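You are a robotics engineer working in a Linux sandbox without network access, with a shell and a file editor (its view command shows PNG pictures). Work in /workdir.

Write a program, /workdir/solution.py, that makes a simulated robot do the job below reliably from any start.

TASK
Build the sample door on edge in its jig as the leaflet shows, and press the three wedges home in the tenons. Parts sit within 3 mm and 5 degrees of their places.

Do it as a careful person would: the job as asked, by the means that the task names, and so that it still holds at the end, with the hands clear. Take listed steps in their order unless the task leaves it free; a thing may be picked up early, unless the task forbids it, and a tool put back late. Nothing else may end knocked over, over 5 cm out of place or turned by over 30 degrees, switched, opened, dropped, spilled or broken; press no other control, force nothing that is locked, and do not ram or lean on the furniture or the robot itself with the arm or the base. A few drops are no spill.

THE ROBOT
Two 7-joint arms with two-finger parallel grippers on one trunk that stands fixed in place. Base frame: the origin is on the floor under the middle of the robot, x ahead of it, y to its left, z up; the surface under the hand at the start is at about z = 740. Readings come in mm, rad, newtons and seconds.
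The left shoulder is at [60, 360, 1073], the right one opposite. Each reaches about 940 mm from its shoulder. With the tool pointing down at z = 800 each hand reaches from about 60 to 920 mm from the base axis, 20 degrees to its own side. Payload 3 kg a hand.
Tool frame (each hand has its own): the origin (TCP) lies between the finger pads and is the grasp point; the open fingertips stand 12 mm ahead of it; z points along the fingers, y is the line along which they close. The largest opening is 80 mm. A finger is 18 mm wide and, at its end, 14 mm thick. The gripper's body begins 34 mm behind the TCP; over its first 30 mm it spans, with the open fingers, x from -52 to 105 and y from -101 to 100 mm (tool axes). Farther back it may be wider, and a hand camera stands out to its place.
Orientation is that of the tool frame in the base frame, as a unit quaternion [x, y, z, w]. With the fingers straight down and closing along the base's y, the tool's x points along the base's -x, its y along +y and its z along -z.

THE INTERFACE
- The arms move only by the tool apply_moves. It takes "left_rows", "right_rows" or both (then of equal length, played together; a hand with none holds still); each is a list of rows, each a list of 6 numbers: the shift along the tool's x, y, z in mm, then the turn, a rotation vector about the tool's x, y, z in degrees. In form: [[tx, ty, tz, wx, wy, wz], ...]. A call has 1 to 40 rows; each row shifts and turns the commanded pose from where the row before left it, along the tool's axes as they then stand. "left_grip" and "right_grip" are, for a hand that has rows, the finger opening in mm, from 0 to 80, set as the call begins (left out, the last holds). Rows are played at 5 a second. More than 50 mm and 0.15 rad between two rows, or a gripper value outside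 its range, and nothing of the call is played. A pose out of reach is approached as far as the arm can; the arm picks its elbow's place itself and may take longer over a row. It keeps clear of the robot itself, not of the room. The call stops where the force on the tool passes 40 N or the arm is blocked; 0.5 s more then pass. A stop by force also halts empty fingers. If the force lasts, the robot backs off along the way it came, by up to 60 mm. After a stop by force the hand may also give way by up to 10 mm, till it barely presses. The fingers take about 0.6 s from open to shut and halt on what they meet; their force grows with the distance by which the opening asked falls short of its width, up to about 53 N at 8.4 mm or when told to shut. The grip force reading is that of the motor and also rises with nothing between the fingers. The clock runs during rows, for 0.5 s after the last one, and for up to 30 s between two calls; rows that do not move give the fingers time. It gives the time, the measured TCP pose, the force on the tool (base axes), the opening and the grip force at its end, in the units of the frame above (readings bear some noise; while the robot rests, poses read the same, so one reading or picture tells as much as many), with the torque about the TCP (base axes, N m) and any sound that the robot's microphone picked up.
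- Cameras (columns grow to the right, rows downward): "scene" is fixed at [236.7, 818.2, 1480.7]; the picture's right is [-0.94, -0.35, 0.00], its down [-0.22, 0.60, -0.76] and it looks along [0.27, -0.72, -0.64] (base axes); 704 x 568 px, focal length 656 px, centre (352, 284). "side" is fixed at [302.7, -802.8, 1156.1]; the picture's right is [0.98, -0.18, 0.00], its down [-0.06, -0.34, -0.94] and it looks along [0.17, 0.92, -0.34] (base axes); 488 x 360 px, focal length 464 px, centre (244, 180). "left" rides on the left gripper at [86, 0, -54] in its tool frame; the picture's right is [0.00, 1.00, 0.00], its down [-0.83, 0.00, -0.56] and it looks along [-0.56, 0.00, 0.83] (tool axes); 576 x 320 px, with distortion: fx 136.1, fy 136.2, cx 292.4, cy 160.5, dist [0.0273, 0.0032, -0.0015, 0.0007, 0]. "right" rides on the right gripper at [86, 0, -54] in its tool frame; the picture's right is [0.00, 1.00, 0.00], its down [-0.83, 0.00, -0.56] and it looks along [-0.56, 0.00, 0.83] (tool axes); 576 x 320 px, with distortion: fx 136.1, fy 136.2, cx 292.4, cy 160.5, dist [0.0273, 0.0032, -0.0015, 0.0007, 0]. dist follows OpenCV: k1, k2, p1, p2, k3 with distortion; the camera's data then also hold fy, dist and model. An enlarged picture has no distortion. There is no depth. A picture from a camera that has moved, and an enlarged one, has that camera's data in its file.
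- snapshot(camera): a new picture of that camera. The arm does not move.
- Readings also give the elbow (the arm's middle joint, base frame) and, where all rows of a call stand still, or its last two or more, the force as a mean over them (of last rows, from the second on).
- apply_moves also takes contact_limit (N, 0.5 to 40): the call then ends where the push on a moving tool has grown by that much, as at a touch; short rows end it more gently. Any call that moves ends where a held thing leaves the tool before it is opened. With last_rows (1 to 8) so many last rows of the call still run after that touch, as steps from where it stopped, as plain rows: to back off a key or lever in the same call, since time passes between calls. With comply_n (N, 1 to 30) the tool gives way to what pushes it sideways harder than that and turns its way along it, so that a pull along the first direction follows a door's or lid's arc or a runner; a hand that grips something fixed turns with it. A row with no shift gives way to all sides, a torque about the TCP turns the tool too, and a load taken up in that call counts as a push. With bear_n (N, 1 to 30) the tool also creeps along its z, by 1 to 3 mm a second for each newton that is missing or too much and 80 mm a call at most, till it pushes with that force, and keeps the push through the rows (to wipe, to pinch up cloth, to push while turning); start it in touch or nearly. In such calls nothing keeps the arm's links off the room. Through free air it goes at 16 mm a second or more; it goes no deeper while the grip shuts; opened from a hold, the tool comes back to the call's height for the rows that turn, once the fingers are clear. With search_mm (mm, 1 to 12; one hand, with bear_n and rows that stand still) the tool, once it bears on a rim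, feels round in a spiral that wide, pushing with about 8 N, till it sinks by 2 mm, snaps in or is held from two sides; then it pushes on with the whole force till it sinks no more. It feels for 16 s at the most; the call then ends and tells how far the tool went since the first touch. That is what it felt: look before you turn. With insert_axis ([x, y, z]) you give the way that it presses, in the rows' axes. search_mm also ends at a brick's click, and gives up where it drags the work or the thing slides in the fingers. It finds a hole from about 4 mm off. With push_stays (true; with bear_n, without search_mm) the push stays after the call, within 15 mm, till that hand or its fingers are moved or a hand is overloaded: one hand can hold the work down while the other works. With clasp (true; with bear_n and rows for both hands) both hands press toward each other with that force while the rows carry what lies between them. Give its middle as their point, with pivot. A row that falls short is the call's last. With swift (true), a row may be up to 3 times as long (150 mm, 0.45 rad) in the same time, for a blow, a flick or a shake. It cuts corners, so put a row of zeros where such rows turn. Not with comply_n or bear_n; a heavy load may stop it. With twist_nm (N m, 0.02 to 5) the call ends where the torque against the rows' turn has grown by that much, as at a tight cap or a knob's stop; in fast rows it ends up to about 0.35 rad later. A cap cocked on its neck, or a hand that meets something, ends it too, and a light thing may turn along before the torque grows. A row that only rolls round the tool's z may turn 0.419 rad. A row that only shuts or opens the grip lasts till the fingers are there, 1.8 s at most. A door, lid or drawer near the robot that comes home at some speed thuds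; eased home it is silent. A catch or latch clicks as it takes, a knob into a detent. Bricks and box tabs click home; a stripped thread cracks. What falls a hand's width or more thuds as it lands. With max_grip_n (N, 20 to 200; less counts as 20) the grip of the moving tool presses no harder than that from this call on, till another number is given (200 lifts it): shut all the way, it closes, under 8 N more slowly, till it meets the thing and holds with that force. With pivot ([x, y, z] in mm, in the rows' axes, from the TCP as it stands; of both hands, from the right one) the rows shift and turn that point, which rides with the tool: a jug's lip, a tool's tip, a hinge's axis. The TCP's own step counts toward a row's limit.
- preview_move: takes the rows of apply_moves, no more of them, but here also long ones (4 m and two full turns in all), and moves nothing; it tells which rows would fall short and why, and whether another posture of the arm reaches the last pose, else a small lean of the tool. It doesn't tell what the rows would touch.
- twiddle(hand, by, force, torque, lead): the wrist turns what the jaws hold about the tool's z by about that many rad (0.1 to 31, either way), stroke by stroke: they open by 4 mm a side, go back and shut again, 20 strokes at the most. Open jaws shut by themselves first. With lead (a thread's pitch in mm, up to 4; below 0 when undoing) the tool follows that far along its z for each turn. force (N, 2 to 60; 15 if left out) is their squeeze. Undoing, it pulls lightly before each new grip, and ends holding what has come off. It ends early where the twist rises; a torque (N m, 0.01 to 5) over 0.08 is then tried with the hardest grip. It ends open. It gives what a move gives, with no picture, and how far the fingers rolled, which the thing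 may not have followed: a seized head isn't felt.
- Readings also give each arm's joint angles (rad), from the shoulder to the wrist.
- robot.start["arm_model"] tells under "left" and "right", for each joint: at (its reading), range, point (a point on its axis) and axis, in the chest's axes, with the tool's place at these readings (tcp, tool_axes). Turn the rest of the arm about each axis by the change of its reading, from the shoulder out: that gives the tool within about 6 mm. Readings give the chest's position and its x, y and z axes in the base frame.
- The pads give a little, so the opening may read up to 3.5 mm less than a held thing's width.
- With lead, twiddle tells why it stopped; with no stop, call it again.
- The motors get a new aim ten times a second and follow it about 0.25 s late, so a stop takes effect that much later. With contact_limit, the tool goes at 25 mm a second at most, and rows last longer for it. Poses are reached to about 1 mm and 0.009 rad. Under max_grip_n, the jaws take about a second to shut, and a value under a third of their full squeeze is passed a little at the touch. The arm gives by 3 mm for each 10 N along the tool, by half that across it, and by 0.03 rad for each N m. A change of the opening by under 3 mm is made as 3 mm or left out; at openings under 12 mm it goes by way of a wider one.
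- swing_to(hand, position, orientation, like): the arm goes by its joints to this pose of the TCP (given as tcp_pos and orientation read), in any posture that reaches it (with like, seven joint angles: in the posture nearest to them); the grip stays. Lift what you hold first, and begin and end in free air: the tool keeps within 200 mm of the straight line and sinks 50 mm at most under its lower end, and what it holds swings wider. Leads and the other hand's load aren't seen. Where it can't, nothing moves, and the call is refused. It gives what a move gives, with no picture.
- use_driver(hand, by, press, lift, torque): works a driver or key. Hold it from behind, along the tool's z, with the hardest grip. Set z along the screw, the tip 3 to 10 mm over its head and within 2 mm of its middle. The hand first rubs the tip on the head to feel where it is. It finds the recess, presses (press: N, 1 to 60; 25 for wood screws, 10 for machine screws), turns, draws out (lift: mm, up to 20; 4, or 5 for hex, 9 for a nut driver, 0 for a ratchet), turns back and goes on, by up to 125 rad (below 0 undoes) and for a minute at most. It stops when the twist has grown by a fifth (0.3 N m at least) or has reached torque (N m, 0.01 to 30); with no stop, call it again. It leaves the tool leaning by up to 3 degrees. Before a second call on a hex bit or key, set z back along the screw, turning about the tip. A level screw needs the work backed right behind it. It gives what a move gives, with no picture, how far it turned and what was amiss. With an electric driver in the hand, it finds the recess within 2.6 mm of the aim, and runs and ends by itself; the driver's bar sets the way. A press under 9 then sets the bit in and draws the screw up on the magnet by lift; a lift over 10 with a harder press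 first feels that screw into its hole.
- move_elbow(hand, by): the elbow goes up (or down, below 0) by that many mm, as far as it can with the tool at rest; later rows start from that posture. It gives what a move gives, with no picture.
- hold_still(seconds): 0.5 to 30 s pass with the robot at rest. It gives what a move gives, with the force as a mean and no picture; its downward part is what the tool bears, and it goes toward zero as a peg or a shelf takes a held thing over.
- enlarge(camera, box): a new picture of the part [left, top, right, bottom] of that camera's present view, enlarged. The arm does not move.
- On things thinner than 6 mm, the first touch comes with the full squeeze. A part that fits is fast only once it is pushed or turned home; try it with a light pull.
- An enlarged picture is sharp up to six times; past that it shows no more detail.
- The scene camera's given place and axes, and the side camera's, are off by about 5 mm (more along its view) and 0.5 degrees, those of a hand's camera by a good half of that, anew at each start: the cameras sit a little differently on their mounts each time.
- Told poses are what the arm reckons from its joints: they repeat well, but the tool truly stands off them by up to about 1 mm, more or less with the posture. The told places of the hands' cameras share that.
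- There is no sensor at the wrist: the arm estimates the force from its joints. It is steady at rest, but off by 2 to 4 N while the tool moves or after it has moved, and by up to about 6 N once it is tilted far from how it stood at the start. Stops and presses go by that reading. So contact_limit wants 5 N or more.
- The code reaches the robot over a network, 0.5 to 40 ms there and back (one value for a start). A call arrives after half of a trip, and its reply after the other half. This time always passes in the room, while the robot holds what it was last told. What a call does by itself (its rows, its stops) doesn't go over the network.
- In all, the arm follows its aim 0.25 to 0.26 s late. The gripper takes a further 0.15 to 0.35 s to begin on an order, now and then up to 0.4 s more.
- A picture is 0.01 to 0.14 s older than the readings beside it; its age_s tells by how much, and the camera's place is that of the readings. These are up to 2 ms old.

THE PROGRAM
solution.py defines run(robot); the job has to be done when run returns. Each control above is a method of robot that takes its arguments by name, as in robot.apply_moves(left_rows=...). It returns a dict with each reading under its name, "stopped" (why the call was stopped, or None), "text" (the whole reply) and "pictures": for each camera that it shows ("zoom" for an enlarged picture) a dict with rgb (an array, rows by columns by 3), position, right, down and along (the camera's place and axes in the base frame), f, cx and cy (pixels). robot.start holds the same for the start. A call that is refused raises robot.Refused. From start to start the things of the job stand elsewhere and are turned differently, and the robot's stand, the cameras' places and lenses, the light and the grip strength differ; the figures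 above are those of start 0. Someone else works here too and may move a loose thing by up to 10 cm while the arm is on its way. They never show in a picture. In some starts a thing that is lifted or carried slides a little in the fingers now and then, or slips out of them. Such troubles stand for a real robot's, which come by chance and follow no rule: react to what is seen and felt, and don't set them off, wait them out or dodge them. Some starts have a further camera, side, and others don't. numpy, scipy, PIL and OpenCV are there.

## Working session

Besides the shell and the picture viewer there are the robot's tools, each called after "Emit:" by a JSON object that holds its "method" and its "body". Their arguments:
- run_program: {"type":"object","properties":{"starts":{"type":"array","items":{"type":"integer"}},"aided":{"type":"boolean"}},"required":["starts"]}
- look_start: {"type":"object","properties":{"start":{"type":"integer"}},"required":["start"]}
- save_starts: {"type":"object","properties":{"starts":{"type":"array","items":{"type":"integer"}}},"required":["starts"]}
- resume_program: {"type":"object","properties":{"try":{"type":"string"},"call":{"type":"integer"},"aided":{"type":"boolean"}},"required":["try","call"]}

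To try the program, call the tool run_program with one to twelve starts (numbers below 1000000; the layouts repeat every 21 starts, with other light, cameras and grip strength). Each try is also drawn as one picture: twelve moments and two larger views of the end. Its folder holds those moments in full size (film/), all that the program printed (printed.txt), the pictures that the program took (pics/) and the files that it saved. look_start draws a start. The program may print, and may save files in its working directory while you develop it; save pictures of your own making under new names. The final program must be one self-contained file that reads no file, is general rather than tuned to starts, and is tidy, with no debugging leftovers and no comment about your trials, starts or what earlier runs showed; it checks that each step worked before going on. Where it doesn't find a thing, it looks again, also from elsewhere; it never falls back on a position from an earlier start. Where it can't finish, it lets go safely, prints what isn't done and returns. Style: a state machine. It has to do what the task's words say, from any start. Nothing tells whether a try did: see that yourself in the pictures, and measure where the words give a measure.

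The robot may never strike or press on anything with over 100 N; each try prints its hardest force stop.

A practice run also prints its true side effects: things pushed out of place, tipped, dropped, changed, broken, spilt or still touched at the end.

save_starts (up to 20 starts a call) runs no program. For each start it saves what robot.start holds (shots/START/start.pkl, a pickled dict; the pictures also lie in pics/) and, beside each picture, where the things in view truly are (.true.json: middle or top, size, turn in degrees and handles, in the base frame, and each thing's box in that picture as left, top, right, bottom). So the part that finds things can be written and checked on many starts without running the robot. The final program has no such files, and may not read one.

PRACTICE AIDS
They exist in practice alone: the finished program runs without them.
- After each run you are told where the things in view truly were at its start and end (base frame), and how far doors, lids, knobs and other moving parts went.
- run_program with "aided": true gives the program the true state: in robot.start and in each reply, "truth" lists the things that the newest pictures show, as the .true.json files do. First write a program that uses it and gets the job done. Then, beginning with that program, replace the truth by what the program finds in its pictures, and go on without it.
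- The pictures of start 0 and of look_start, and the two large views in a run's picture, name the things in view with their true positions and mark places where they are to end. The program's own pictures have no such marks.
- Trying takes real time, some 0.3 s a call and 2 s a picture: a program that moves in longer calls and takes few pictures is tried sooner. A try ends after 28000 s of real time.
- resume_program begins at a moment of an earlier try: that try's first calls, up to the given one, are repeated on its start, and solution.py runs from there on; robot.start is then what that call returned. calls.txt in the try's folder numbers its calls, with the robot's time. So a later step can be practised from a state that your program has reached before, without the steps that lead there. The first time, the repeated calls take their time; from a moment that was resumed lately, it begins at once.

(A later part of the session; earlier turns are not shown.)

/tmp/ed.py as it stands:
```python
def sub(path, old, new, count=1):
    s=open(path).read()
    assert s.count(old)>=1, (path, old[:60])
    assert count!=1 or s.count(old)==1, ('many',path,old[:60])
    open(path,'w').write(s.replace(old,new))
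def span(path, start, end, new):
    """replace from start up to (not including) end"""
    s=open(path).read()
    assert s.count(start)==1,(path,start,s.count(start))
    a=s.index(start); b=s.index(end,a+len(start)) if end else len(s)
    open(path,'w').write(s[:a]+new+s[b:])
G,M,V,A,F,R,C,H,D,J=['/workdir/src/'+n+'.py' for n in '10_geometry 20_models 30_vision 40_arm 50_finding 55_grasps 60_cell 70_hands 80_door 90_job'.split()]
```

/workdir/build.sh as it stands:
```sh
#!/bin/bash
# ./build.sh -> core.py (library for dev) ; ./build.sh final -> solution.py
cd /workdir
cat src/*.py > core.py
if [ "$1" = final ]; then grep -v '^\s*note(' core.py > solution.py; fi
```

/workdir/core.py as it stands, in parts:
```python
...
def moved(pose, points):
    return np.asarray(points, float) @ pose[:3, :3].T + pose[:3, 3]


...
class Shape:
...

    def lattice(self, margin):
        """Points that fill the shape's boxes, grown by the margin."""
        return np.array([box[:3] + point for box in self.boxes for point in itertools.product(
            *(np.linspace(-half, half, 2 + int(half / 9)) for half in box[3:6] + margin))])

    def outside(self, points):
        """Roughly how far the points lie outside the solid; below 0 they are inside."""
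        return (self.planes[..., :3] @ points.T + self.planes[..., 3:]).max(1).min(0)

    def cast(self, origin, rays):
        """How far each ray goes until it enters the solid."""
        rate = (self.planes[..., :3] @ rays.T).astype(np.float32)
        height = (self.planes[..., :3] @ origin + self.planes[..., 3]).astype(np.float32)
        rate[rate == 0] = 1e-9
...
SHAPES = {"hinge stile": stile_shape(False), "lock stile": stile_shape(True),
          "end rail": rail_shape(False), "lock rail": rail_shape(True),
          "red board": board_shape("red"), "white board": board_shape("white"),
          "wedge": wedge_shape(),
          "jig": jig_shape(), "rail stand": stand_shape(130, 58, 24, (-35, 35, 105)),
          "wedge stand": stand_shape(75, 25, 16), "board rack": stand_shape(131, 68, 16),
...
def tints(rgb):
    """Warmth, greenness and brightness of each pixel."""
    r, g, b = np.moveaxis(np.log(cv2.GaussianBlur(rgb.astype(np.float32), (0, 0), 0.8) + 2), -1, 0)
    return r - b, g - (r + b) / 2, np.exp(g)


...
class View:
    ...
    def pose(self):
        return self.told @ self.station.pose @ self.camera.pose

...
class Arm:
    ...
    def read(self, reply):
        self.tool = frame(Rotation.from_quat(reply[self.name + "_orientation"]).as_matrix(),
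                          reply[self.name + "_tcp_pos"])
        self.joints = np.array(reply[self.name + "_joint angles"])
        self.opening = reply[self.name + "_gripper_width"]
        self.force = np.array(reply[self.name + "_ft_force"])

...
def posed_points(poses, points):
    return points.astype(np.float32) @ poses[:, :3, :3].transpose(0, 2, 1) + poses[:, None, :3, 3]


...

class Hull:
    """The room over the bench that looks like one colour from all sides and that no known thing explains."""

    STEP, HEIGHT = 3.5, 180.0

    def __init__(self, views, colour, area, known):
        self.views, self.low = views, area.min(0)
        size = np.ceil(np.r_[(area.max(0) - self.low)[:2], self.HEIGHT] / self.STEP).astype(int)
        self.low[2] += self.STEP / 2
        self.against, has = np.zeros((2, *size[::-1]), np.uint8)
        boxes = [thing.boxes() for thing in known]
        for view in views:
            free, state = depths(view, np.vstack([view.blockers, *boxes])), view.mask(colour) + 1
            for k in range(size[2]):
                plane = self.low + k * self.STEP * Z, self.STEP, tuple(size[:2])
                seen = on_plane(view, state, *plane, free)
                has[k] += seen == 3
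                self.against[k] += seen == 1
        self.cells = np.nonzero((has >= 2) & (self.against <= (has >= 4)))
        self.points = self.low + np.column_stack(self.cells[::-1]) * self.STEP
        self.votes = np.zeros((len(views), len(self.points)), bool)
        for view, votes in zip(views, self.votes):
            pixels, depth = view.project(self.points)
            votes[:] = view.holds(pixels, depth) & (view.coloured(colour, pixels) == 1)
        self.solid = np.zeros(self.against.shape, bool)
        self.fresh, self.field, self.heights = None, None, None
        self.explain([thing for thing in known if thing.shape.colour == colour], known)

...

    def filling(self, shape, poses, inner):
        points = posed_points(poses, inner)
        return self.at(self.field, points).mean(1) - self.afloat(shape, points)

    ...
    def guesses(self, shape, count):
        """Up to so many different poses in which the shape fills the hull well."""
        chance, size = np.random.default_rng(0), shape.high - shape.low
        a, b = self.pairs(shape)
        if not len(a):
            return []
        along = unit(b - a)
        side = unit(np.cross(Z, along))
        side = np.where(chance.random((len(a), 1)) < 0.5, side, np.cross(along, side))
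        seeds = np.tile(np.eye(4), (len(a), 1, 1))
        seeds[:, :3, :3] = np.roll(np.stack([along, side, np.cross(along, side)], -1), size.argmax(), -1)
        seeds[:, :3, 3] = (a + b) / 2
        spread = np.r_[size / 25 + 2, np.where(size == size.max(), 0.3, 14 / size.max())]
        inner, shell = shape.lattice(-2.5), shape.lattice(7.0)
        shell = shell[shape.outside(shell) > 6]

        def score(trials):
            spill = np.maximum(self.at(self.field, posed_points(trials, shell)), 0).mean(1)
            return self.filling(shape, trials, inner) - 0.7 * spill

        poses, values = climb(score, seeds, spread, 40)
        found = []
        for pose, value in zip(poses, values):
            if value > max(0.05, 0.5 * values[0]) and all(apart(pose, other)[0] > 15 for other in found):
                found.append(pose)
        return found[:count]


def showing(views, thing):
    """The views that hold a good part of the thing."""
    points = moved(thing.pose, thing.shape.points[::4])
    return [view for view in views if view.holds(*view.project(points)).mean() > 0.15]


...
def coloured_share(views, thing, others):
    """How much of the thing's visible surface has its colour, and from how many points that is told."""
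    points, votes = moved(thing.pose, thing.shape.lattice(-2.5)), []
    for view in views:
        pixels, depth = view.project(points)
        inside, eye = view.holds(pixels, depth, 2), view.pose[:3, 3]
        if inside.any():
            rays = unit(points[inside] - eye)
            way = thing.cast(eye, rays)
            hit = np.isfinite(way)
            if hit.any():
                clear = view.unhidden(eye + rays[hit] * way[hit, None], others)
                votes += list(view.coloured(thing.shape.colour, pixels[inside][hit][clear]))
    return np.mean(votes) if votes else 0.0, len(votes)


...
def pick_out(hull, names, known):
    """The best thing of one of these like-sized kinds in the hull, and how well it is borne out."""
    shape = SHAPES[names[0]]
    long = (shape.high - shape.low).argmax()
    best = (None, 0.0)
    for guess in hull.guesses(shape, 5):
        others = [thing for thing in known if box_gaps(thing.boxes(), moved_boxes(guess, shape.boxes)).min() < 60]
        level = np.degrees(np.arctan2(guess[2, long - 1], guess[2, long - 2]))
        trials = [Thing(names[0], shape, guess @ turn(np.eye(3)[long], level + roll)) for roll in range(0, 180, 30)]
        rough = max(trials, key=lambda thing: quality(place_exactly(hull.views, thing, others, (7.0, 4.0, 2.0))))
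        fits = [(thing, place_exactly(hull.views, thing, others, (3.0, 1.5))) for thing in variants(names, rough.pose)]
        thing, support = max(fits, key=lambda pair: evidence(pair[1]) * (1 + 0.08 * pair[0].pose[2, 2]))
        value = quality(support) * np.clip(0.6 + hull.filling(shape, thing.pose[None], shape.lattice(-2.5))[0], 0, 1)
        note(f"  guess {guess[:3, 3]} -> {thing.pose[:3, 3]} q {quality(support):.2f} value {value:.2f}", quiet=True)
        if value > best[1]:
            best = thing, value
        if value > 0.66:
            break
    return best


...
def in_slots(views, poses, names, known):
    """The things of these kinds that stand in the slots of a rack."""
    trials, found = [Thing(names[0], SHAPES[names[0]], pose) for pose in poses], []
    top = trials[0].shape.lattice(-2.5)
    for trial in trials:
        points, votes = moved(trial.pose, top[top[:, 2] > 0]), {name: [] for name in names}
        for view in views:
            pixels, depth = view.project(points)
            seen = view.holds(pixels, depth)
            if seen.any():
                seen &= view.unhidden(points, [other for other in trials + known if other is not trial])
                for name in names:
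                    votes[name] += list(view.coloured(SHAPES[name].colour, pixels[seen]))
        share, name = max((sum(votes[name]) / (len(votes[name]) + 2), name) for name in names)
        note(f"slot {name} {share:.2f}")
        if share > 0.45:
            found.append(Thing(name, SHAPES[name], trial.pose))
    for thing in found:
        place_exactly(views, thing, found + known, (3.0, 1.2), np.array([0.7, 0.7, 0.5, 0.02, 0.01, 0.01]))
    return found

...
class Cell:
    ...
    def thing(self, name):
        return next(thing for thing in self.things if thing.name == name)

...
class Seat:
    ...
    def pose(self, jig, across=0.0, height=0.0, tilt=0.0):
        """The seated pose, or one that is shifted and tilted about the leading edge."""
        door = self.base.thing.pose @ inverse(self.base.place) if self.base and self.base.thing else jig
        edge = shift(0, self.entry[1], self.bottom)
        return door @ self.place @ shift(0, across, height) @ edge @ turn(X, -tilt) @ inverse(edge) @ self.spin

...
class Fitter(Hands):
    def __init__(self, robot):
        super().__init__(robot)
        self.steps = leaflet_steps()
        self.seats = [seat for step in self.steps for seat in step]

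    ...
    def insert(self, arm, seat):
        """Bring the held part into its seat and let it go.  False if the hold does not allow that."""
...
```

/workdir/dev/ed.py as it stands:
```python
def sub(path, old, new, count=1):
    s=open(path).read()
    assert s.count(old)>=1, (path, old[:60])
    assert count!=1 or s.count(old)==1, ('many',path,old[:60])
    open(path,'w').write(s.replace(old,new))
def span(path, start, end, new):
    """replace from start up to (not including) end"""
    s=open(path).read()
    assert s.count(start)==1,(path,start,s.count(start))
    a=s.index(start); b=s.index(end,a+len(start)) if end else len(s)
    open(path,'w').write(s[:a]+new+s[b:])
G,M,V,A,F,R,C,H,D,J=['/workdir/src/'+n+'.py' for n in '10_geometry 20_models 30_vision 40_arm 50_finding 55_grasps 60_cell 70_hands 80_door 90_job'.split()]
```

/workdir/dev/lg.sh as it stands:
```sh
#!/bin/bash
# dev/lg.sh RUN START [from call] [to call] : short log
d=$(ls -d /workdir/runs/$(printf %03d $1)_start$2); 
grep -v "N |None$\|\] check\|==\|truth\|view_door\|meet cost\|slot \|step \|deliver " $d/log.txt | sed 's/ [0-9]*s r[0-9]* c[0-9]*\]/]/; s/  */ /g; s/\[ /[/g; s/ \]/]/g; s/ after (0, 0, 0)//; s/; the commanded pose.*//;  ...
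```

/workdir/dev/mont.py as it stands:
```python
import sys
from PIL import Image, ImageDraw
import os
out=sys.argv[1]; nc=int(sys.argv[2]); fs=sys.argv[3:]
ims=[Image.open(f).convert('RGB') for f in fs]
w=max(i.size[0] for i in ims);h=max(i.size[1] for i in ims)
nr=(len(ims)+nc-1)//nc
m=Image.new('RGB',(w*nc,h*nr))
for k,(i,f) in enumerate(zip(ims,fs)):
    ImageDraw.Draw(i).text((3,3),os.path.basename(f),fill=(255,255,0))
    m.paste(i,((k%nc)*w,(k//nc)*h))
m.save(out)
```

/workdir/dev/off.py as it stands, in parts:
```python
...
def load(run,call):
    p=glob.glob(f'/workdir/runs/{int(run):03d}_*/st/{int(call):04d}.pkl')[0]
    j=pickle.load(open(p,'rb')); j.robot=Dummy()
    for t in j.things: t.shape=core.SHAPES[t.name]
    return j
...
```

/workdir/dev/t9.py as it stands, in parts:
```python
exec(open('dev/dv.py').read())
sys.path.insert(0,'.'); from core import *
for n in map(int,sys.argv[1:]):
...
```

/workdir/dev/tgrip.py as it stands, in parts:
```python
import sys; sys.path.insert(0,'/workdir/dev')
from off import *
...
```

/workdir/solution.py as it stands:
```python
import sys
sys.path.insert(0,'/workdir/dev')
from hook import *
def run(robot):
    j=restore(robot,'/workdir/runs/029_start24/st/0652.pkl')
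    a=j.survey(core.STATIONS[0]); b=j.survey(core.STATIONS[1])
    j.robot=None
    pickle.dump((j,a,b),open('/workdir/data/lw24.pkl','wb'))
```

```bash
cd /workdir && cat > /tmp/e.py <<'F'
import sys; sys.path.insert(0,'/workdir/dev')
from ed import *
s=open(F).read()
a=s.index('class Hull'); b=s.index('def showing(')
h=s[a:b].replace('''    STEP, HEIGHT = 3.5, 180.0

''','').replace('''        self.views, self.low = views, area.min(0)
''','''        self.views, self.low = views, area.min(0)
        self.step, height = (2.0, 70.0) if colour == SHAPES["wedge"].colour else (3.5, 180.0)
''').replace('self.STEP','self.step').replace('self.HEIGHT','height')
h=h.replace('''    def filling(self, shape, poses, inner):
        points = posed_points(poses, inner)
''','''    def filling(self, shape, poses):
        points = posed_points(poses, shape.core)
''').replace('''        inner, shell = shape.lattice(-2.5), shape.lattice(7.0)
''','''        shell = shape.lattice(7.0)
''').replace('self.filling(shape, trials, inner)','self.filling(shape, trials)')
open(F,'w').write(s[:a]+h+s[b:])
sub(F,'hull.filling(shape, thing.pose[None], shape.lattice(-2.5))[0]','hull.filling(shape, thing.pose[None])[0]')
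sub(F,'moved(thing.pose, thing.shape.lattice(-2.5)), []','moved(thing.pose, thing.shape.core), []')
sub(F,'top = trials[0].shape.lattice(-2.5)','top = trials[0].shape.core')
span(G,'''    def lattice(self''','''    def outside(self''','''    def lattice(self, margin):
        """Points that fill the shape's boxes, grown by the margin."""
        pitch = 9 if (self.high - self.low).max() > 60 else 2.5
        return np.array([box[:3] + point for box in self.boxes for point in itertools.product(
            *(np.linspace(-half, half, 2 + int(half / pitch)) for half in box[3:6] + margin))])

    @functools.cached_property
    def core(self):
        """Points well inside the solid."""
        points = self.lattice(-2.5)
        return points[self.outside(points) < -0.9]

''')
F
python3 /tmp/e.py && ./build.sh && OMP_NUM_THREADS=1 python3 -c "
from core import *
for n,s in SHAPES.items(): print(n,len(s.lattice(-2.5)),len(s.core),end='; ')
" && OMP_NUM_THREADS=1 python3 /tmp/t.py | grep -v "q 0.[01]"
```

```text
hinge stile 114 114; lock stile 114 114; end rail 92 88; lock rail 92 88; red board 56 56; white board 56 56; wedge 48 28; jig 492 492; rail stand 384 384; wedge stand 80 80; board rack 288 288; leaflet 3200 0;   guess [ 489.99 -139.25  743.69] -> [ 490.56 -140.54  744.97] q 0.52 value 0.52
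=> wedge 0.52 [ 490.56 -140.54  744.97] [0.99 0.01 0.14] 4.3
=> red board 0.0 None None 1.3
=> white board 0.06 [938.39 443.14 747.4 ] [ 0.07 -0.39 -0.92] 2.9
  guess [ 490.34 -140.75  743.63] -> [ 490.65 -140.6   743.69] q 0.56 value 0.56
=> wedge 0.56 [ 490.65 -140.6   743.69] [0.99 0.02 0.15] 3.0
=> red board 0.0 None None 1.3
=> white board 0.12 [1053.75 -384.06  764.31] [ 0.01 -0.24 -0.97] 3.4
  guess [ 490.44 -140.8   743.26] -> [ 490.59 -140.68  744.66] q 0.53 value 0.53
  guess [ 670.6  -607.55  762.19] -> [ 673.06 -612.    761.91] q 0.22 value 0.05
=> wedge 0.53 [ 490.59 -140.68  744.66] [-0.99 -0.01  0.14] 5.8
=> red board 0.0 None None 2.2
=> white board 0.04 [1000.33  457.72  735.06] [ 0.01 -0.37  0.93] 4.9
```

```bash
cd /workdir && sed 's/;pickle.dump.*//' dev/t7.py > dev/t7r.py && ls data | tr '\n' ' ' && (OMP_NUM_THREADS=1 python3 dev/t7r.py 0 1 2 3 4 8 11 2>&1 | grep -v guess > /tmp/r1.txt & OMP_NUM_THREADS=1 python3 dev/t7r.py 12 13 14 15 17 19 2>&1 | grep -v guess > /tmp/r2.txt; wait; cat /tmp/r1.txt /tmp/r2.txt | sed 's/ \+/ /g')
```

```text
d0.pkl d1.pkl d11.pkl d12.pkl d13.pkl d14.pkl d15.pkl d17.pkl d19.pkl d2.pkl d3.pkl d4.pkl d8.pkl grips.pkl j0.pkl j12.pkl lw24.pkl s0.pkl s1.pkl s11.pkl s12.pkl s13.pkl s14.pkl s15.pkl s17.pkl s19.pkl s2.pkl s3.pkl s4.pkl s8.pkl 0:Traceback (most recent call last):
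 File "/workdir/dev/t7r.py", line 14, in <module>
 th,v=pick_out(h,names,c.things)
 ~~~~~~~~^^^^^^^^^^^^^^^^^^
 File "/workdir/core.py", line 1095, in pick_out
 ^^^^
NameError: name 'note' is not defined. Did you mean: 'None'?
12:Traceback (most recent call last):
 File "/workdir/dev/t7r.py", line 14, in <module>
 th,v=pick_out(h,names,c.things)
 ~~~~~~~~^^^^^^^^^^^^^^^^^^
 File "/workdir/core.py", line 1095, in pick_out
 ^^^^
NameError: name 'note' is not defined. Did you mean: 'None'?
```

```bash
cd /workdir && sed -i "s/^sys.path.insert(0,'.'); from core import \*/sys.path.insert(0,'.'); from core import *\nimport core; core.note=lambda *a,**k: None/" dev/t7r.py && (OMP_NUM_THREADS=1 python3 dev/t7r.py 0 1 2 3 4 8 11 2>&1 > /tmp/r1.txt & OMP_NUM_THREADS=1 python3 dev/t7r.py 12 13 14 15 17 19 2>&1 > /tmp/r2.txt; wait; cat /tmp/r1.txt /tmp/r2.txt | sed 's/ \+/ /g; s/ stile/S/g; s/ rail/R/g; s/err //g')
```

```text
0: hingeS 0.82 0.8 ; lockS 0.83 1.1 ; lockR 0.77 1.2 ; endR 0.68 0.4 ; endR 0.76 0.9 ;20.0
1: hingeS 0.67 1.6 ; lockS 0.74 1.9 ; endR 0.74 1.7 ; endR 0.7 0.7 !!lockR; endR 0.74 1.1 ;20.4
2: hingeS 0.7 0.9 ; lockS 0.57 2.1 ; endR 0.77 1.1 ; endR 0.71 0.4 ; lockR 0.55 0.5 ;23.3
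3: hingeS 0.77 1.2 ; lockS 0.78 1.0 ; endR 0.7 1.1 ; endR 0.71 1.5 ; lockR 0.7 1.4 ;21.7
4: hingeS 0.81 1.1 ; lockS 0.79 1.8 ; endR 0.69 1.4 !!lockR; endR 0.76 1.8 ; lockR 0.77 1.9 !!endR;17.0
8: hingeS 0.83 0.8 ; lockS 0.76 0.8 ; endR 0.7 1.3 ; lockR 0.78 0.9 !!endR; endR 0.75 1.1 !!lockR;13.0
11: hingeS 0.8 1.5 ; lockS 0.78 1.3 ; endR 0.7 0.7 ; lockR 0.76 1.9 ; lockR 0.78 2.0 !!endR;17.4
12: hingeS 0.8 1.0 ; lockS 0.79 1.7 ; lockR 0.78 1.3 ; endR 0.73 0.8 ; endR 0.65 0.8 ;25.4
13: hingeS 0.75 0.9 ; lockS 0.76 0.7 ; endR 0.67 1.3 ; endR 0.75 1.1 ; endR 0.76 1.1 !!lockR;23.1
14: hingeS 0.72 0.6 ; lockS 0.78 0.8 ; lockR 0.71 1.3 ; endR 0.79 1.3 ; endR 0.78 0.4 ;26.0
15: hingeS 0.72 1.4 ; lockS 0.67 1.1 ; endR 0.72 1.5 ; endR 0.65 1.3 ; lockR 0.67 1.5 ;19.1
17: hingeS 0.8 0.3 ; lockS 0.8 1.0 ; endR 0.8 0.9 ; lockR 0.8 0.5 ; endR 0.75 1.0 ;17.3
19: hingeS 0.8 1.3 ; lockS 0.76 0.6 ; endR 0.71 2.1 ; endR 0.66 1.3 ; lockR 0.66 0.6 ;19.7
```

```bash
cd /workdir; dev/lg.sh 29 24 470 650 | grep -v "seen \|found\|missing" | cut -c1-170; dev/lg.sh 29 27 | grep -n "wedge" | grep "confirm\|grip\|fetch" | cut -c1-170
```

```text
[470] entered 0 None at [0.04 -1.42 5.57 -0.44 0.38 -0.14] force [-0.2 -0.3 9.6]
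[471] > apply_moves stopped in row 4 (left hand): the force on the tool changed by as much as was asked
[471] lowered drop 0.0 at [-0.15 1.67 -15.97 -0.68 -0.13 0.06] force [-0.1 -0.9 3.]
[475] grip wedge q 0.81 opening 7.6 change [-0.04 0.15 -0.08 -0.03 0.01 0.01] #078
[475] line_up wedge 132.0 left error [-0.01 2.22 0.21 0.16 0.02 0.13] #079
[476] entered 1 None at [0.37 -1.56 5.67 -0.42 0.16 -0.12] force [-0.3 1.3 8.9]
[477] > apply_moves stopped in row 4 (left hand): the force on the tool changed by as much as was asked
[477] lowered drop 0.0 at [0.51 2.01 -16.27 -0.1 -0.15 -0.69] force [1.3 -0.9 3.1]
[481] grip wedge q 0.82 opening 7.6 change [-0.04 0.03 -0.08 -0.01 0.03 0.] #080
[481] line_up wedge 132.0 left error [0.09 1.83 0.14 0.16 -0. 0.14] #081
[482] entered 2 None at [0.35 -0.32 -0.15 -0.19 0.02 0.13] force [0. -0.6 0.7]
[483] > apply_moves heard: snap |snap
[483] lowered drop 0.0 at [-0.16 0.35 -0.35 -0.35 -0.02 -0.13] force [-0.6 0.5 11.]
[489] fetch wedge at [617.09 325.92 762.07] left cost 0.4 grasp [0. 0. 15.] z [-0. 0. -1.] width 8.6 opening 34.6
[492] confirm wedge q 0.60 moved [1.2 0.4] #083
[497] grip wedge q 0.78 opening 7.6 change [-0.14 -0.12 -0.19 0.02 0. -0.01] #084
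[503] grip wedge q 0.80 opening 7.6 change [-0.04 -0. -0.03 0. -0.02 -0.] #085
[503] line_up wedge 0.0 left error [0.32 2.2 -0.65 0.27 0.07 0.13] #086
[504] entered 0 None at [0.67 0.24 0.59 -0.2 0.02 -0.06] force [-0.3 -1.2 0.7]
[505] lowered drop 0.0 at [-0.24 0.9 -0.8 -0.2 -0.18 -0.02] force [0.7 0.3 10.2]
[506] > apply_moves heard: snap |snap
[506] pressed at [-0.95 1.8 0.49 -0.77 -0.42 -0.02] force [-1.8 1.8 29.6]
[513] fetch wedge at [665.16 326.02 761.89] left cost 0.9 grasp [2.47 0. 15.47] z [0.01 -0.71 -0.71] width 8.6 opening 34.6
[517] confirm wedge q 0.35 moved [1.7 0.2] #088
[517] TROUBLE the wedge is not where it was
[550] leaflet 0.90 moved [7. 0.1]
[550] fetch wedge at [665.23 325.97 761.89] left cost 0.9 grasp [2.47 0. 15.47] z [0.01 -0.71 -0.71] width 8.6 opening 34.6
[555] confirm wedge q 0.32 moved [1.9 0.4] #089
[555] TROUBLE the wedge is not where it was
[587] leaflet 0.86 moved [7.1 0.1]
[587] fetch wedge at [665.13 325.96 761.93] left cost 1.6 grasp [7.42 0. 20.42] z [0.01 -0.71 -0.71] width 8.6 opening 34.6
[591] confirm wedge q 0.36 moved [1.6 0.4] #090
[596] grip wedge q 0.59 opening 7.3 change [8.34 -0.03 -5.5 -0.03 0.42 0.01] #091
[602] pass_on q 0.67 moved [9.1 0.4] #092
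[609] grip wedge q 0.79 opening 7.6 change [-1.12 -0.27 1.1 0.04 0.73 -0.1] #093
[615] pass_on q 0.44 moved [12.1 0.1] #094
[622] grip wedge q 0.59 opening 7.3 change [-5.69 0. 9.04 -0. 5.32 0.] #095
[626] grip wedge q 0.63 opening 7.3 change [5.34 -0. -4.67 -0.01 7.23 0.] #096
[626] line_up wedge -132.0 left error [1.8 -1.89 0.04 -0.34 0.09 -0.09] #097
[632] pass_on q 0.54 moved [12.6 0.2] #098
[638] grip wedge q 0.65 opening 6.9 change [-5.21 -0.38 7.78 0.06 0.89 -0.14] #099
[644] pass_on q 0.30 moved [3.2 0.4] #100
[645] grip wedge q 0.75 opening 6.9 change [-0. -0. -0.06 -0. 0.02 0.] #101
[650] > apply_moves stopped in row 4 (right hand): the force on the tool changed by as much as was asked
121:[410] fetch wedge at [564.83 426.47 761.72] left cost 0.5 grasp [0. 0. 15.] z [0.03 -0.01 -1.] width 8.6 opening 34.6
122:[416] confirm wedge q 0.37 moved [0.6 1.9] #073
127:[450] fetch wedge at [517.44 425.15 761.53] left cost 0.4 grasp [0. 0. 15.] z [0. -0. -1.] width 8.6 opening 34.6
128:[454] confirm wedge q 0.60 moved [2. 0.4] #074
129:[459] grip wedge q 0.81 opening 7.8 change [-0.12 0.15 -0.09 -0.05 -0.6 0.01] #075
130:[463] grip wedge q 0.84 opening 7.8 change [-0.02 0. -0.01 0. -0.02 -0.] #076
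137:[472] fetch wedge at [469.34 425.14 761.49] left cost 0.6 grasp [0. 0. 15.] z [0. 0. -1.] width 8.6 opening 34.6
138:[476] confirm wedge q 0.60 moved [1.5 0.4] #079
139:[481] grip wedge q 0.78 opening 7.8 change [-0.76 0.11 -0.73 -0.02 -0.28 0.01] #080
140:[486] grip wedge q 0.77 opening 7.8 change [0.38 0.03 1.6 0.01 -0.21 -0.] #081
146:[495] fetch wedge at [565.71 425.39 761.68] left cost 0.4 grasp [0. 0. 15.] z [0. -0. -1.] width 8.6 opening 34.6
147:[498] confirm wedge q 0.38 moved [1.5 0.3] #084
148:[503] grip wedge q 0.74 opening 8.1 change [-0.89 0. -1.21 0.02 -6.81 0.01] #085
149:[509] grip wedge q 0.78 opening 8.1 change [0.03 0.05 -0. -0.01 0.02 -0.] #086
```

```bash
cd /workdir && python3 dev/mont.py /tmp/a.png 3 runs/029_start24/ov/{088,091,093,095,097}.jpg runs/029_start27/ov/073.jpg && python3 -c "
import cv2;print(cv2.imread('/tmp/a.png').shape)"
```

```text
(640, 3456, 3)
```

View /tmp/a.png

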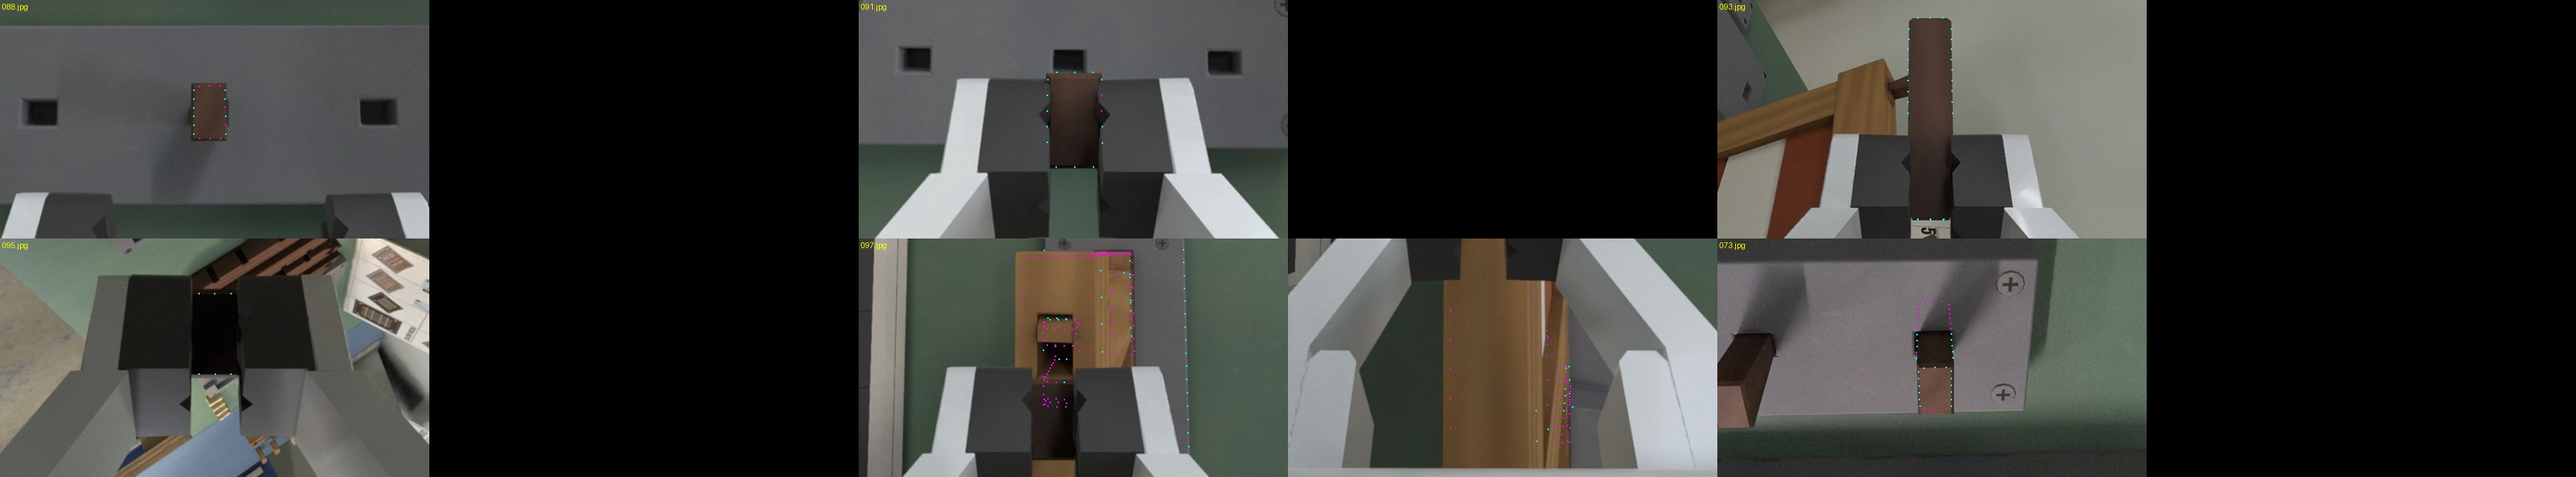

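```bash
cd /workdir && cat > /tmp/t.py <<'F'
import sys; sys.path.insert(0,'/workdir/dev')
from off import *
for f,pts in (('runs/029_start27/ov/073.jpg',[(290,205),(288,150),(30,240),(20,170),(540,100)]),('runs/029_start24/ov/088.jpg',[(280,150)]),('runs/029_start24/ov/093.jpg',[(288,60),(288,230)]),('runs/029_start27/ov/074.jpg',[(290,205),(288,150)])):
    im=cv2.imread(f)[...,::-1].copy(); w,g,l=tints(im)
    print(f,[(im[y,x].tolist(),round(float(w[y,x]),2),round(float(g[y,x]),2)) for x,y in pts])
for r in ('22','23','24','27'):
    j=pickle.load(open(sorted(glob.glob(f'runs/029_start{r}/st/*.pkl'))[5],'rb')); print(r,[np.round(a.camera.cast,2) for a in j.arms],[round(a.camera.light) for a in j.arms])
F
OMP_NUM_THREADS=1 python3 /tmp/t.py; grep -h "confirm wedge" runs/02[3-9]*/log.txt | sed 's/.*confirm wedge q //; s/ moved.*//' | tr '\n' ' '; echo; for k in "red board" "white board" rail stile; do echo $k; grep -h "confirm.*$k" runs/029*/log.txt | sed 's/.* q //; s/ moved.*//' | sort | tr '\n' ' '; echo; done
```

```text
runs/029_start27/ov/073.jpg [([98, 71, 62], 0.44, -0.09), ([42, 32, 23], 0.59, 0.03), ([122, 95, 84], 0.36, -0.06), ([36, 25, 19], 0.6, -0.05), ([102, 119, 103], -0.01, 0.15)]
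runs/029_start24/ov/088.jpg [([71, 53, 43], 0.48, -0.04)]
runs/029_start24/ov/093.jpg [([79, 59, 48], 0.47, -0.04), ([45, 35, 33], 0.28, -0.08)]
runs/029_start27/ov/074.jpg [([110, 86, 74], 0.4, -0.05), ([36, 27, 22], 0.5, -0.04)]
22 [array([-0.02, -0.  ], dtype=float32), array([ 0.09, -0.01], dtype=float32)] [90, 110]
23 [array([-0.13, -0.01], dtype=float32), array([-0.08, -0.01], dtype=float32)] [110, 133]
24 [array([-0.02, -0.01], dtype=float32), array([0., 0.], dtype=float32)] [96, 84]
27 [array([ 0.01, -0.04], dtype=float32), array([-0.08, -0.01], dtype=float32)] [112, 121]
0.59 0.61 0.62 0.63 0.64 0.63 0.62 0.57 0.50 0.62 0.61 0.49 0.62 0.63 0.45 0.61 0.60 0.35 0.32 0.36 -0.00 0.19 0.16 -0.01 0.24 -0.00 0.37 0.60 0.60 0.38 
red board
0.61 0.63 0.65 0.67 0.70 0.72 0.73 0.73 0.74 0.77 0.77 0.78 0.80 0.83 0.84 0.84 
white board
0.53 0.60 0.67 0.71 0.71 0.76 0.78 0.79 
rail
0.04 0.67 0.75 0.75 0.76 0.77 0.78 0.78 0.80 0.81 0.81 0.81 0.82 0.83 0.85 0.87 0.87 0.87 0.87 
stile
0.78 0.81 0.81 0.83 0.84 0.84 0.84 0.85 0.86 
```

```bash
cd /workdir && dev/lg.sh 29 24 440 472 | cut -c1-200; grep -h "truth" runs/029_start24/log.txt | tail -1 | cut -c1-300; python3 dev/mont.py /tmp/a.png 1 runs/029_start24/ov/{077,081}.jpg
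```

```text
[440] grip lock stile q 0.77 opening 22.1 change [0.03 -0.34 0.25 -0.07 -0.07 0.13] #070
[446] grip lock stile q 0.73 opening 22.1 change [-0.01 -0.03 0.09 -0.01 0.05 0.03] #071
[446] line_up lock stile 0.0 right error [0.7 -1.8 -0.81 -0.16 0.04 0.07] #072
[447] entered 0 None at [-0.18 -0.05 0.5 -0.33 0.04 -0.04] force [1.6 0.4 -0.7]
[448] lowered drop 0.0 at [-0.92 -0.66 1. -0.08 -0.04 0.04] force [0.1 0.8 7.7]
[455] seen lock stile 0.0 q 0.73 colour 0.96 120 off [-0.19 -1.45 0.04 0.33 0.01 -0.1]
[455] fetch wedge at [713.25 326.05 761.75] left cost 0.4 grasp [0. 0. 15.] z [0. 0. -1.] width 8.6 opening 34.6
[460] confirm wedge q 0.61 moved [1.3 0.3] #074
[465] grip wedge q 0.70 opening 7.6 change [-0.13 -0.19 -0.18 0.04 0. -0.01] #075
[469] grip wedge q 0.83 opening 7.6 change [-0.03 0.01 -0.03 0.01 -0.02 0.] #076
[469] line_up wedge 132.0 left error [-0.14 2.28 -0. 0.2 0.08 0.11] #077
[470] entered 0 None at [0.04 -1.42 5.57 -0.44 0.38 -0.14] force [-0.2 -0.3 9.6]
[471] > apply_moves stopped in row 4 (left hand): the force on the tool changed by as much as was asked
[471] lowered drop 0.0 at [-0.15 1.67 -15.97 -0.68 -0.13 0.06] force [-0.1 -0.9 3.]
```

View /tmp/a.png

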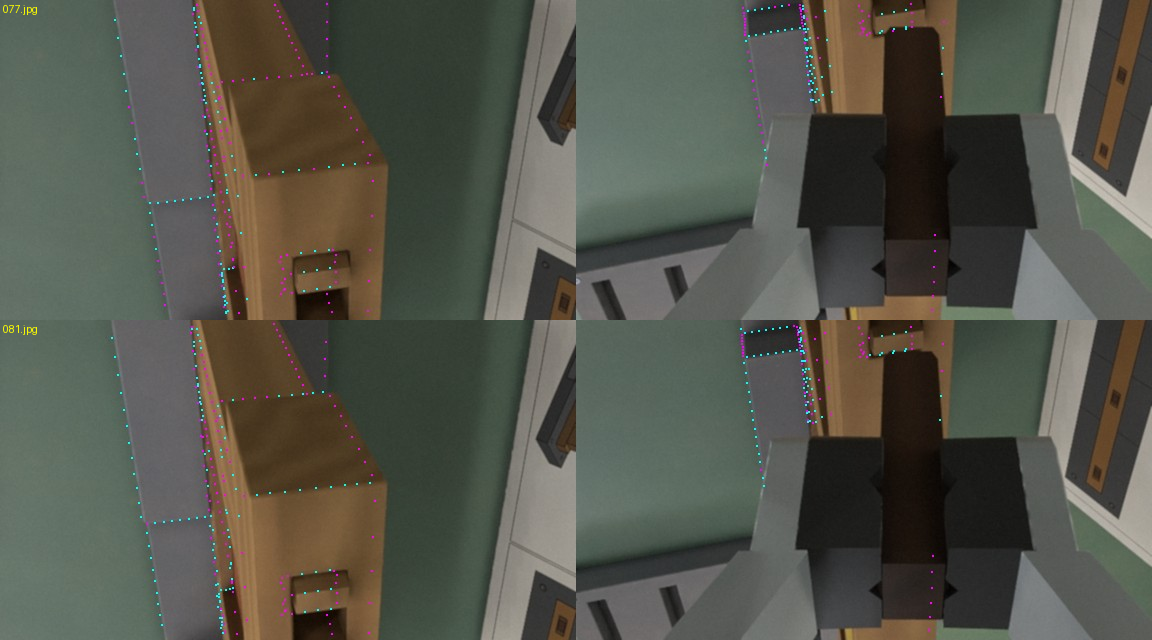

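```bash
cd /workdir && for d in runs/02[0-9]_*; do awk -v d=$d '/line_up/{name=$6" "$7} /entered/{n=$6; cnt[name]++; if(n>0) print d,name,$0} END{}' $d/log.txt 2>/dev/null; done | sed 's/ \+/ /g' | cut -c1-170; echo; cat runs/02[0-9]_*/log.txt | awk '/line_up/{name=$6; if($7=="stile"||$7=="rail"||$7=="board") name=$7} /entered/{cnt[name]++} END{for(k in cnt) print k,cnt[k]}'; cat runs/02[0-9]_*/log.txt | grep -A1 "line_up wedge" | grep -v "^--" | sed 's/.*error//; s/.*entered//; s/#.*//' | paste - - | sed 's/ \+/ /g' | cut -c1-130; dev/lg.sh 29 27 60 90 | cut -c1-170
```

```text
runs/023_start5 wedge 0.0 [680 1028s r1231 c215] entered 1 None at [ 0.04 -1.04 5.39 -0.71 0.31 0.13] force [0.9 0.8 7.7]
runs/023_start5 wedge 0.0 [687 1036s r1245 c216] entered 2 None at [ 0.37 -0.1 -1.14 -0.15 0.02 -0.24] force [ 1. -1.3 -0.5]
runs/029_start24 hinge stile [99 139s r172 c39] entered 1 None at [ 0.29 0.56 0.32 -0.34 0.02 -0.02] force [-2.3 1.3 -1.5]
runs/029_start24 wedge 132.0 [476 764s r952 c156] entered 1 None at [ 0.37 -1.56 5.67 -0.42 0.16 -0.12] force [-0.3 1.3 8.9]
runs/029_start24 wedge 132.0 [482 772s r964 c158] entered 2 None at [ 0.35 -0.32 -0.15 -0.19 0.02 0.13] force [ 0. -0.6 0.7]
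runs/029_start27 hinge stile [79 103s r129 c32] entered 1 None at [ 0.88 -0.06 1.1 0.2 -0.98 0.04] force [-2.4 -0.2 3.3]
runs/029_start27 hinge stile [86 113s r144 c35] entered 2 None at [-0.54 0.34 -0.65 0.14 -0.26 0.14] force [ 0.8 -1.9 -0.3]

wedge 24
stile 18
board 42
rail 22
 [ 0.22 1.09 -0.41 0.31 0.05 0.14] 	[1105 1463s r1642 c260] > apply_moves stops so far: 12, the hardest at 159 N |None
 [ 0.42 1.6 -0.82 0.36 -0.01 0.1 ] 	[1130 1500s r1687 c264] > apply_moves stops so far: 12, the hardest at 159 N |None
 [-0.15 1.44 -0.47 0.43 -0.01 0.08] 	[1155 1540s r1737 c268] > apply_moves stops so far: 12, the hardest at 159 N |None
 [ 0.81 1.89 -0.09 0.19 0.03 0.01] 	 0 None at [-0.4 -0. -0.25 0.02 0.13 0.14] force [ 0.4 0.3 -2. ]
 [ 0.91 2.14 -0.36 0.17 0.03 0.02] 	 0 None at [-0.42 0.68 0.14 -0.33 0.05 -0.19] force [-0.2 -0.1 0.1]
 [ 0.49 2.55 -0.46 0.23 0.04 0. ] 	 0 None at [-0.21 -0.72 0.53 0.32 0.14 -0.18] force [-1. -0.2 0.3]
 [ 1.99 1.99 -0.31 0.26 -0.16 -0.04] 	 0 None at [-0.02 -0.65 -0.03 0.48 -0.09 -0.11] force [ 0. -0.6 -1.1]
 [ 1.01 1.84 0.02 0.33 -0.15 0.13] 	 0 None at [ 0.17 -1.31 6.13 -0.48 0.36 -0.21] force [ 0.6 -0.1 8.6]
 [ 1.12 2.17 -0.25 0.31 -0.06 0.02] 	 1 None at [ 0.04 -1.04 5.39 -0.71 0.31 0.13] force [0.9 0.8 7.7]
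 [ 1.13 1.48 -0.73 0.31 -0.07 -0.03] 	 2 None at [ 0.37 -0.1 -1.14 -0.15 0.02 -0.24] force [ 1. -1.3 -0.5]
 [ 0.26 -1.9 -1.57 -0.25 0.11 -0.01] 	 0 None at [-0. 0.14 -0.69 0.28 0.07 -0.02] force [ 0. -0.5 -0.9]
 [ 0.93 2.65 -0.17 0.24 -0.17 0.07] 	 0 None at [-0.57 0.53 -0.55 -0.37 0.03 -0.45] force [0.7 2.2 0.5]
 [ 0.73 2.81 0.07 0.42 -0.07 0.19] 	 0 None at [ 0.25 -0.26 -0.88 -0.05 -0. 0.05] force [0.2 1.2 0.2]
 [-0.1 2.31 -0.15 0.05 -0.04 0.09] 	 0 None at [ 0.72 0.72 -0.91 0.34 -0.04 0.09] force [-0.5 0.7 -1.1]
 [-0.02 1.84 0.43 0.19 0.02 0.18] 	 0 None at [-0.25 0.57 0.08 0. -0.01 -0.33] force [ 0.4 -2.9 0.3]
 [ 0.62 1.81 -0.35 0.27 0.05 0.24] 	 0 None at [ 0.09 -0.28 -0.55 -0.15 -0.14 -0.05] force [-1.2 -1.8 -0.1]
 [ 0.6 1.96 -0.77 0.3 0.14 -0.06] 	 0 None at [-0.58 0.05 0.5 -0.11 0.05 -0.37] force [-1. -0.8 -1.2]
 [-0.14 2.28 -0. 0.2 0.08 0.11] 	 0 None at [ 0.04 -1.42 5.57 -0.44 0.38 -0.14] force [-0.2 -0.3 9.6]
 [-0.01 2.22 0.21 0.16 0.02 0.13] 	 1 None at [ 0.37 -1.56 5.67 -0.42 0.16 -0.12] force [-0.3 1.3 8.9]
 [ 0.09 1.83 0.14 0.16 -0. 0.14] 	 2 None at [ 0.35 -0.32 -0.15 -0.19 0.02 0.13] force [ 0. -0.6 0.7]
 [ 0.32 2.2 -0.65 0.27 0.07 0.13] 	 0 None at [ 0.67 0.24 0.59 -0.2 0.02 -0.06] force [-0.3 -1.2 0.7]
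 [ 1.8 -1.89 0.04 -0.34 0.09 -0.09] 	[626 960s r1160 c177] == deliver
 [-0.6 0.54 0.18 0.19 -0. 0.1 ] 	[464 766s r935 c160] > apply_moves stops so far: 1, the hardest at 40 N |None
 [-0.42 0.63 -0.32 0.25 0.06 0.17] 	[487 803s r977 c165] > apply_moves stops so far: 1, the hardest at 40 N |None
 [-0.49 0.31 -0.15 0.25 0.07 0.24] 	[510 839s r1020 c169] > apply_moves stops so far: 1, the hardest at 40 N |None
[66] grip hinge stile q 0.79 opening 21.9 change [-0.04 0.12 -0.18 -0.13 0.19 -0.31] #003
[71] grip hinge stile q 0.80 opening 21.9 change [0.09 0.04 -0.07 -0.1 -0.01 0.] #004
[71] line_up hinge stile 0.0 left error [-0.1 -0.93 -0.91 0.07 -0.08 0.12] #005
[72] entered 0 None at [-0.29 0. 1.22 0.12 1.22 0.16] force [-1.7 -2.1 3.2]
[73] > apply_moves stopped in row 4 (left hand): the force on the tool changed by as much as was asked
[73] lowered drop 0.0 at [0.49 0.09 -8.32 -0.04 0.33 -0.16] force [-2. -1.1 4.]
[78] grip hinge stile q 0.76 opening 21.9 change [0.36 0.02 -0.37 -0.15 3.1 -0.] #006
[78] line_up hinge stile 0.0 left error [-0.23 -0.52 -0.21 0.07 -0.02 0.08] #007
[79] entered 1 None at [0.88 -0.06 1.1 0.2 -0.98 0.04] force [-2.4 -0.2 3.3]
[80] > apply_moves  stopped in row 3 (left hand): the force on the tool passed its limit at 40 N (the readings are from after the stop)
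[80] lowered drop 0.0 at [-0.95 -0.51 -9.26 -0.28 -0.9 -0.1] force [-1.8 -1.3 0.1]
[85] grip hinge stile q 0.77 opening 21.9 change [-0.22 0.01 0.01 -0.08 -1.79 0.05] #008
[85] line_up hinge stile 0.0 left error [0.07 -0.94 -0.99 0.02 -0.04 0.15] #009
[86] entered 2 None at [-0.54 0.34 -0.65 0.14 -0.26 0.14] force [0.8 -1.9 -0.3]
[87] lowered drop 0.0 at [-0.02 0.64 0.44 -0.46 0.23 0.03] force [-4.4 2.2 11.2]
```

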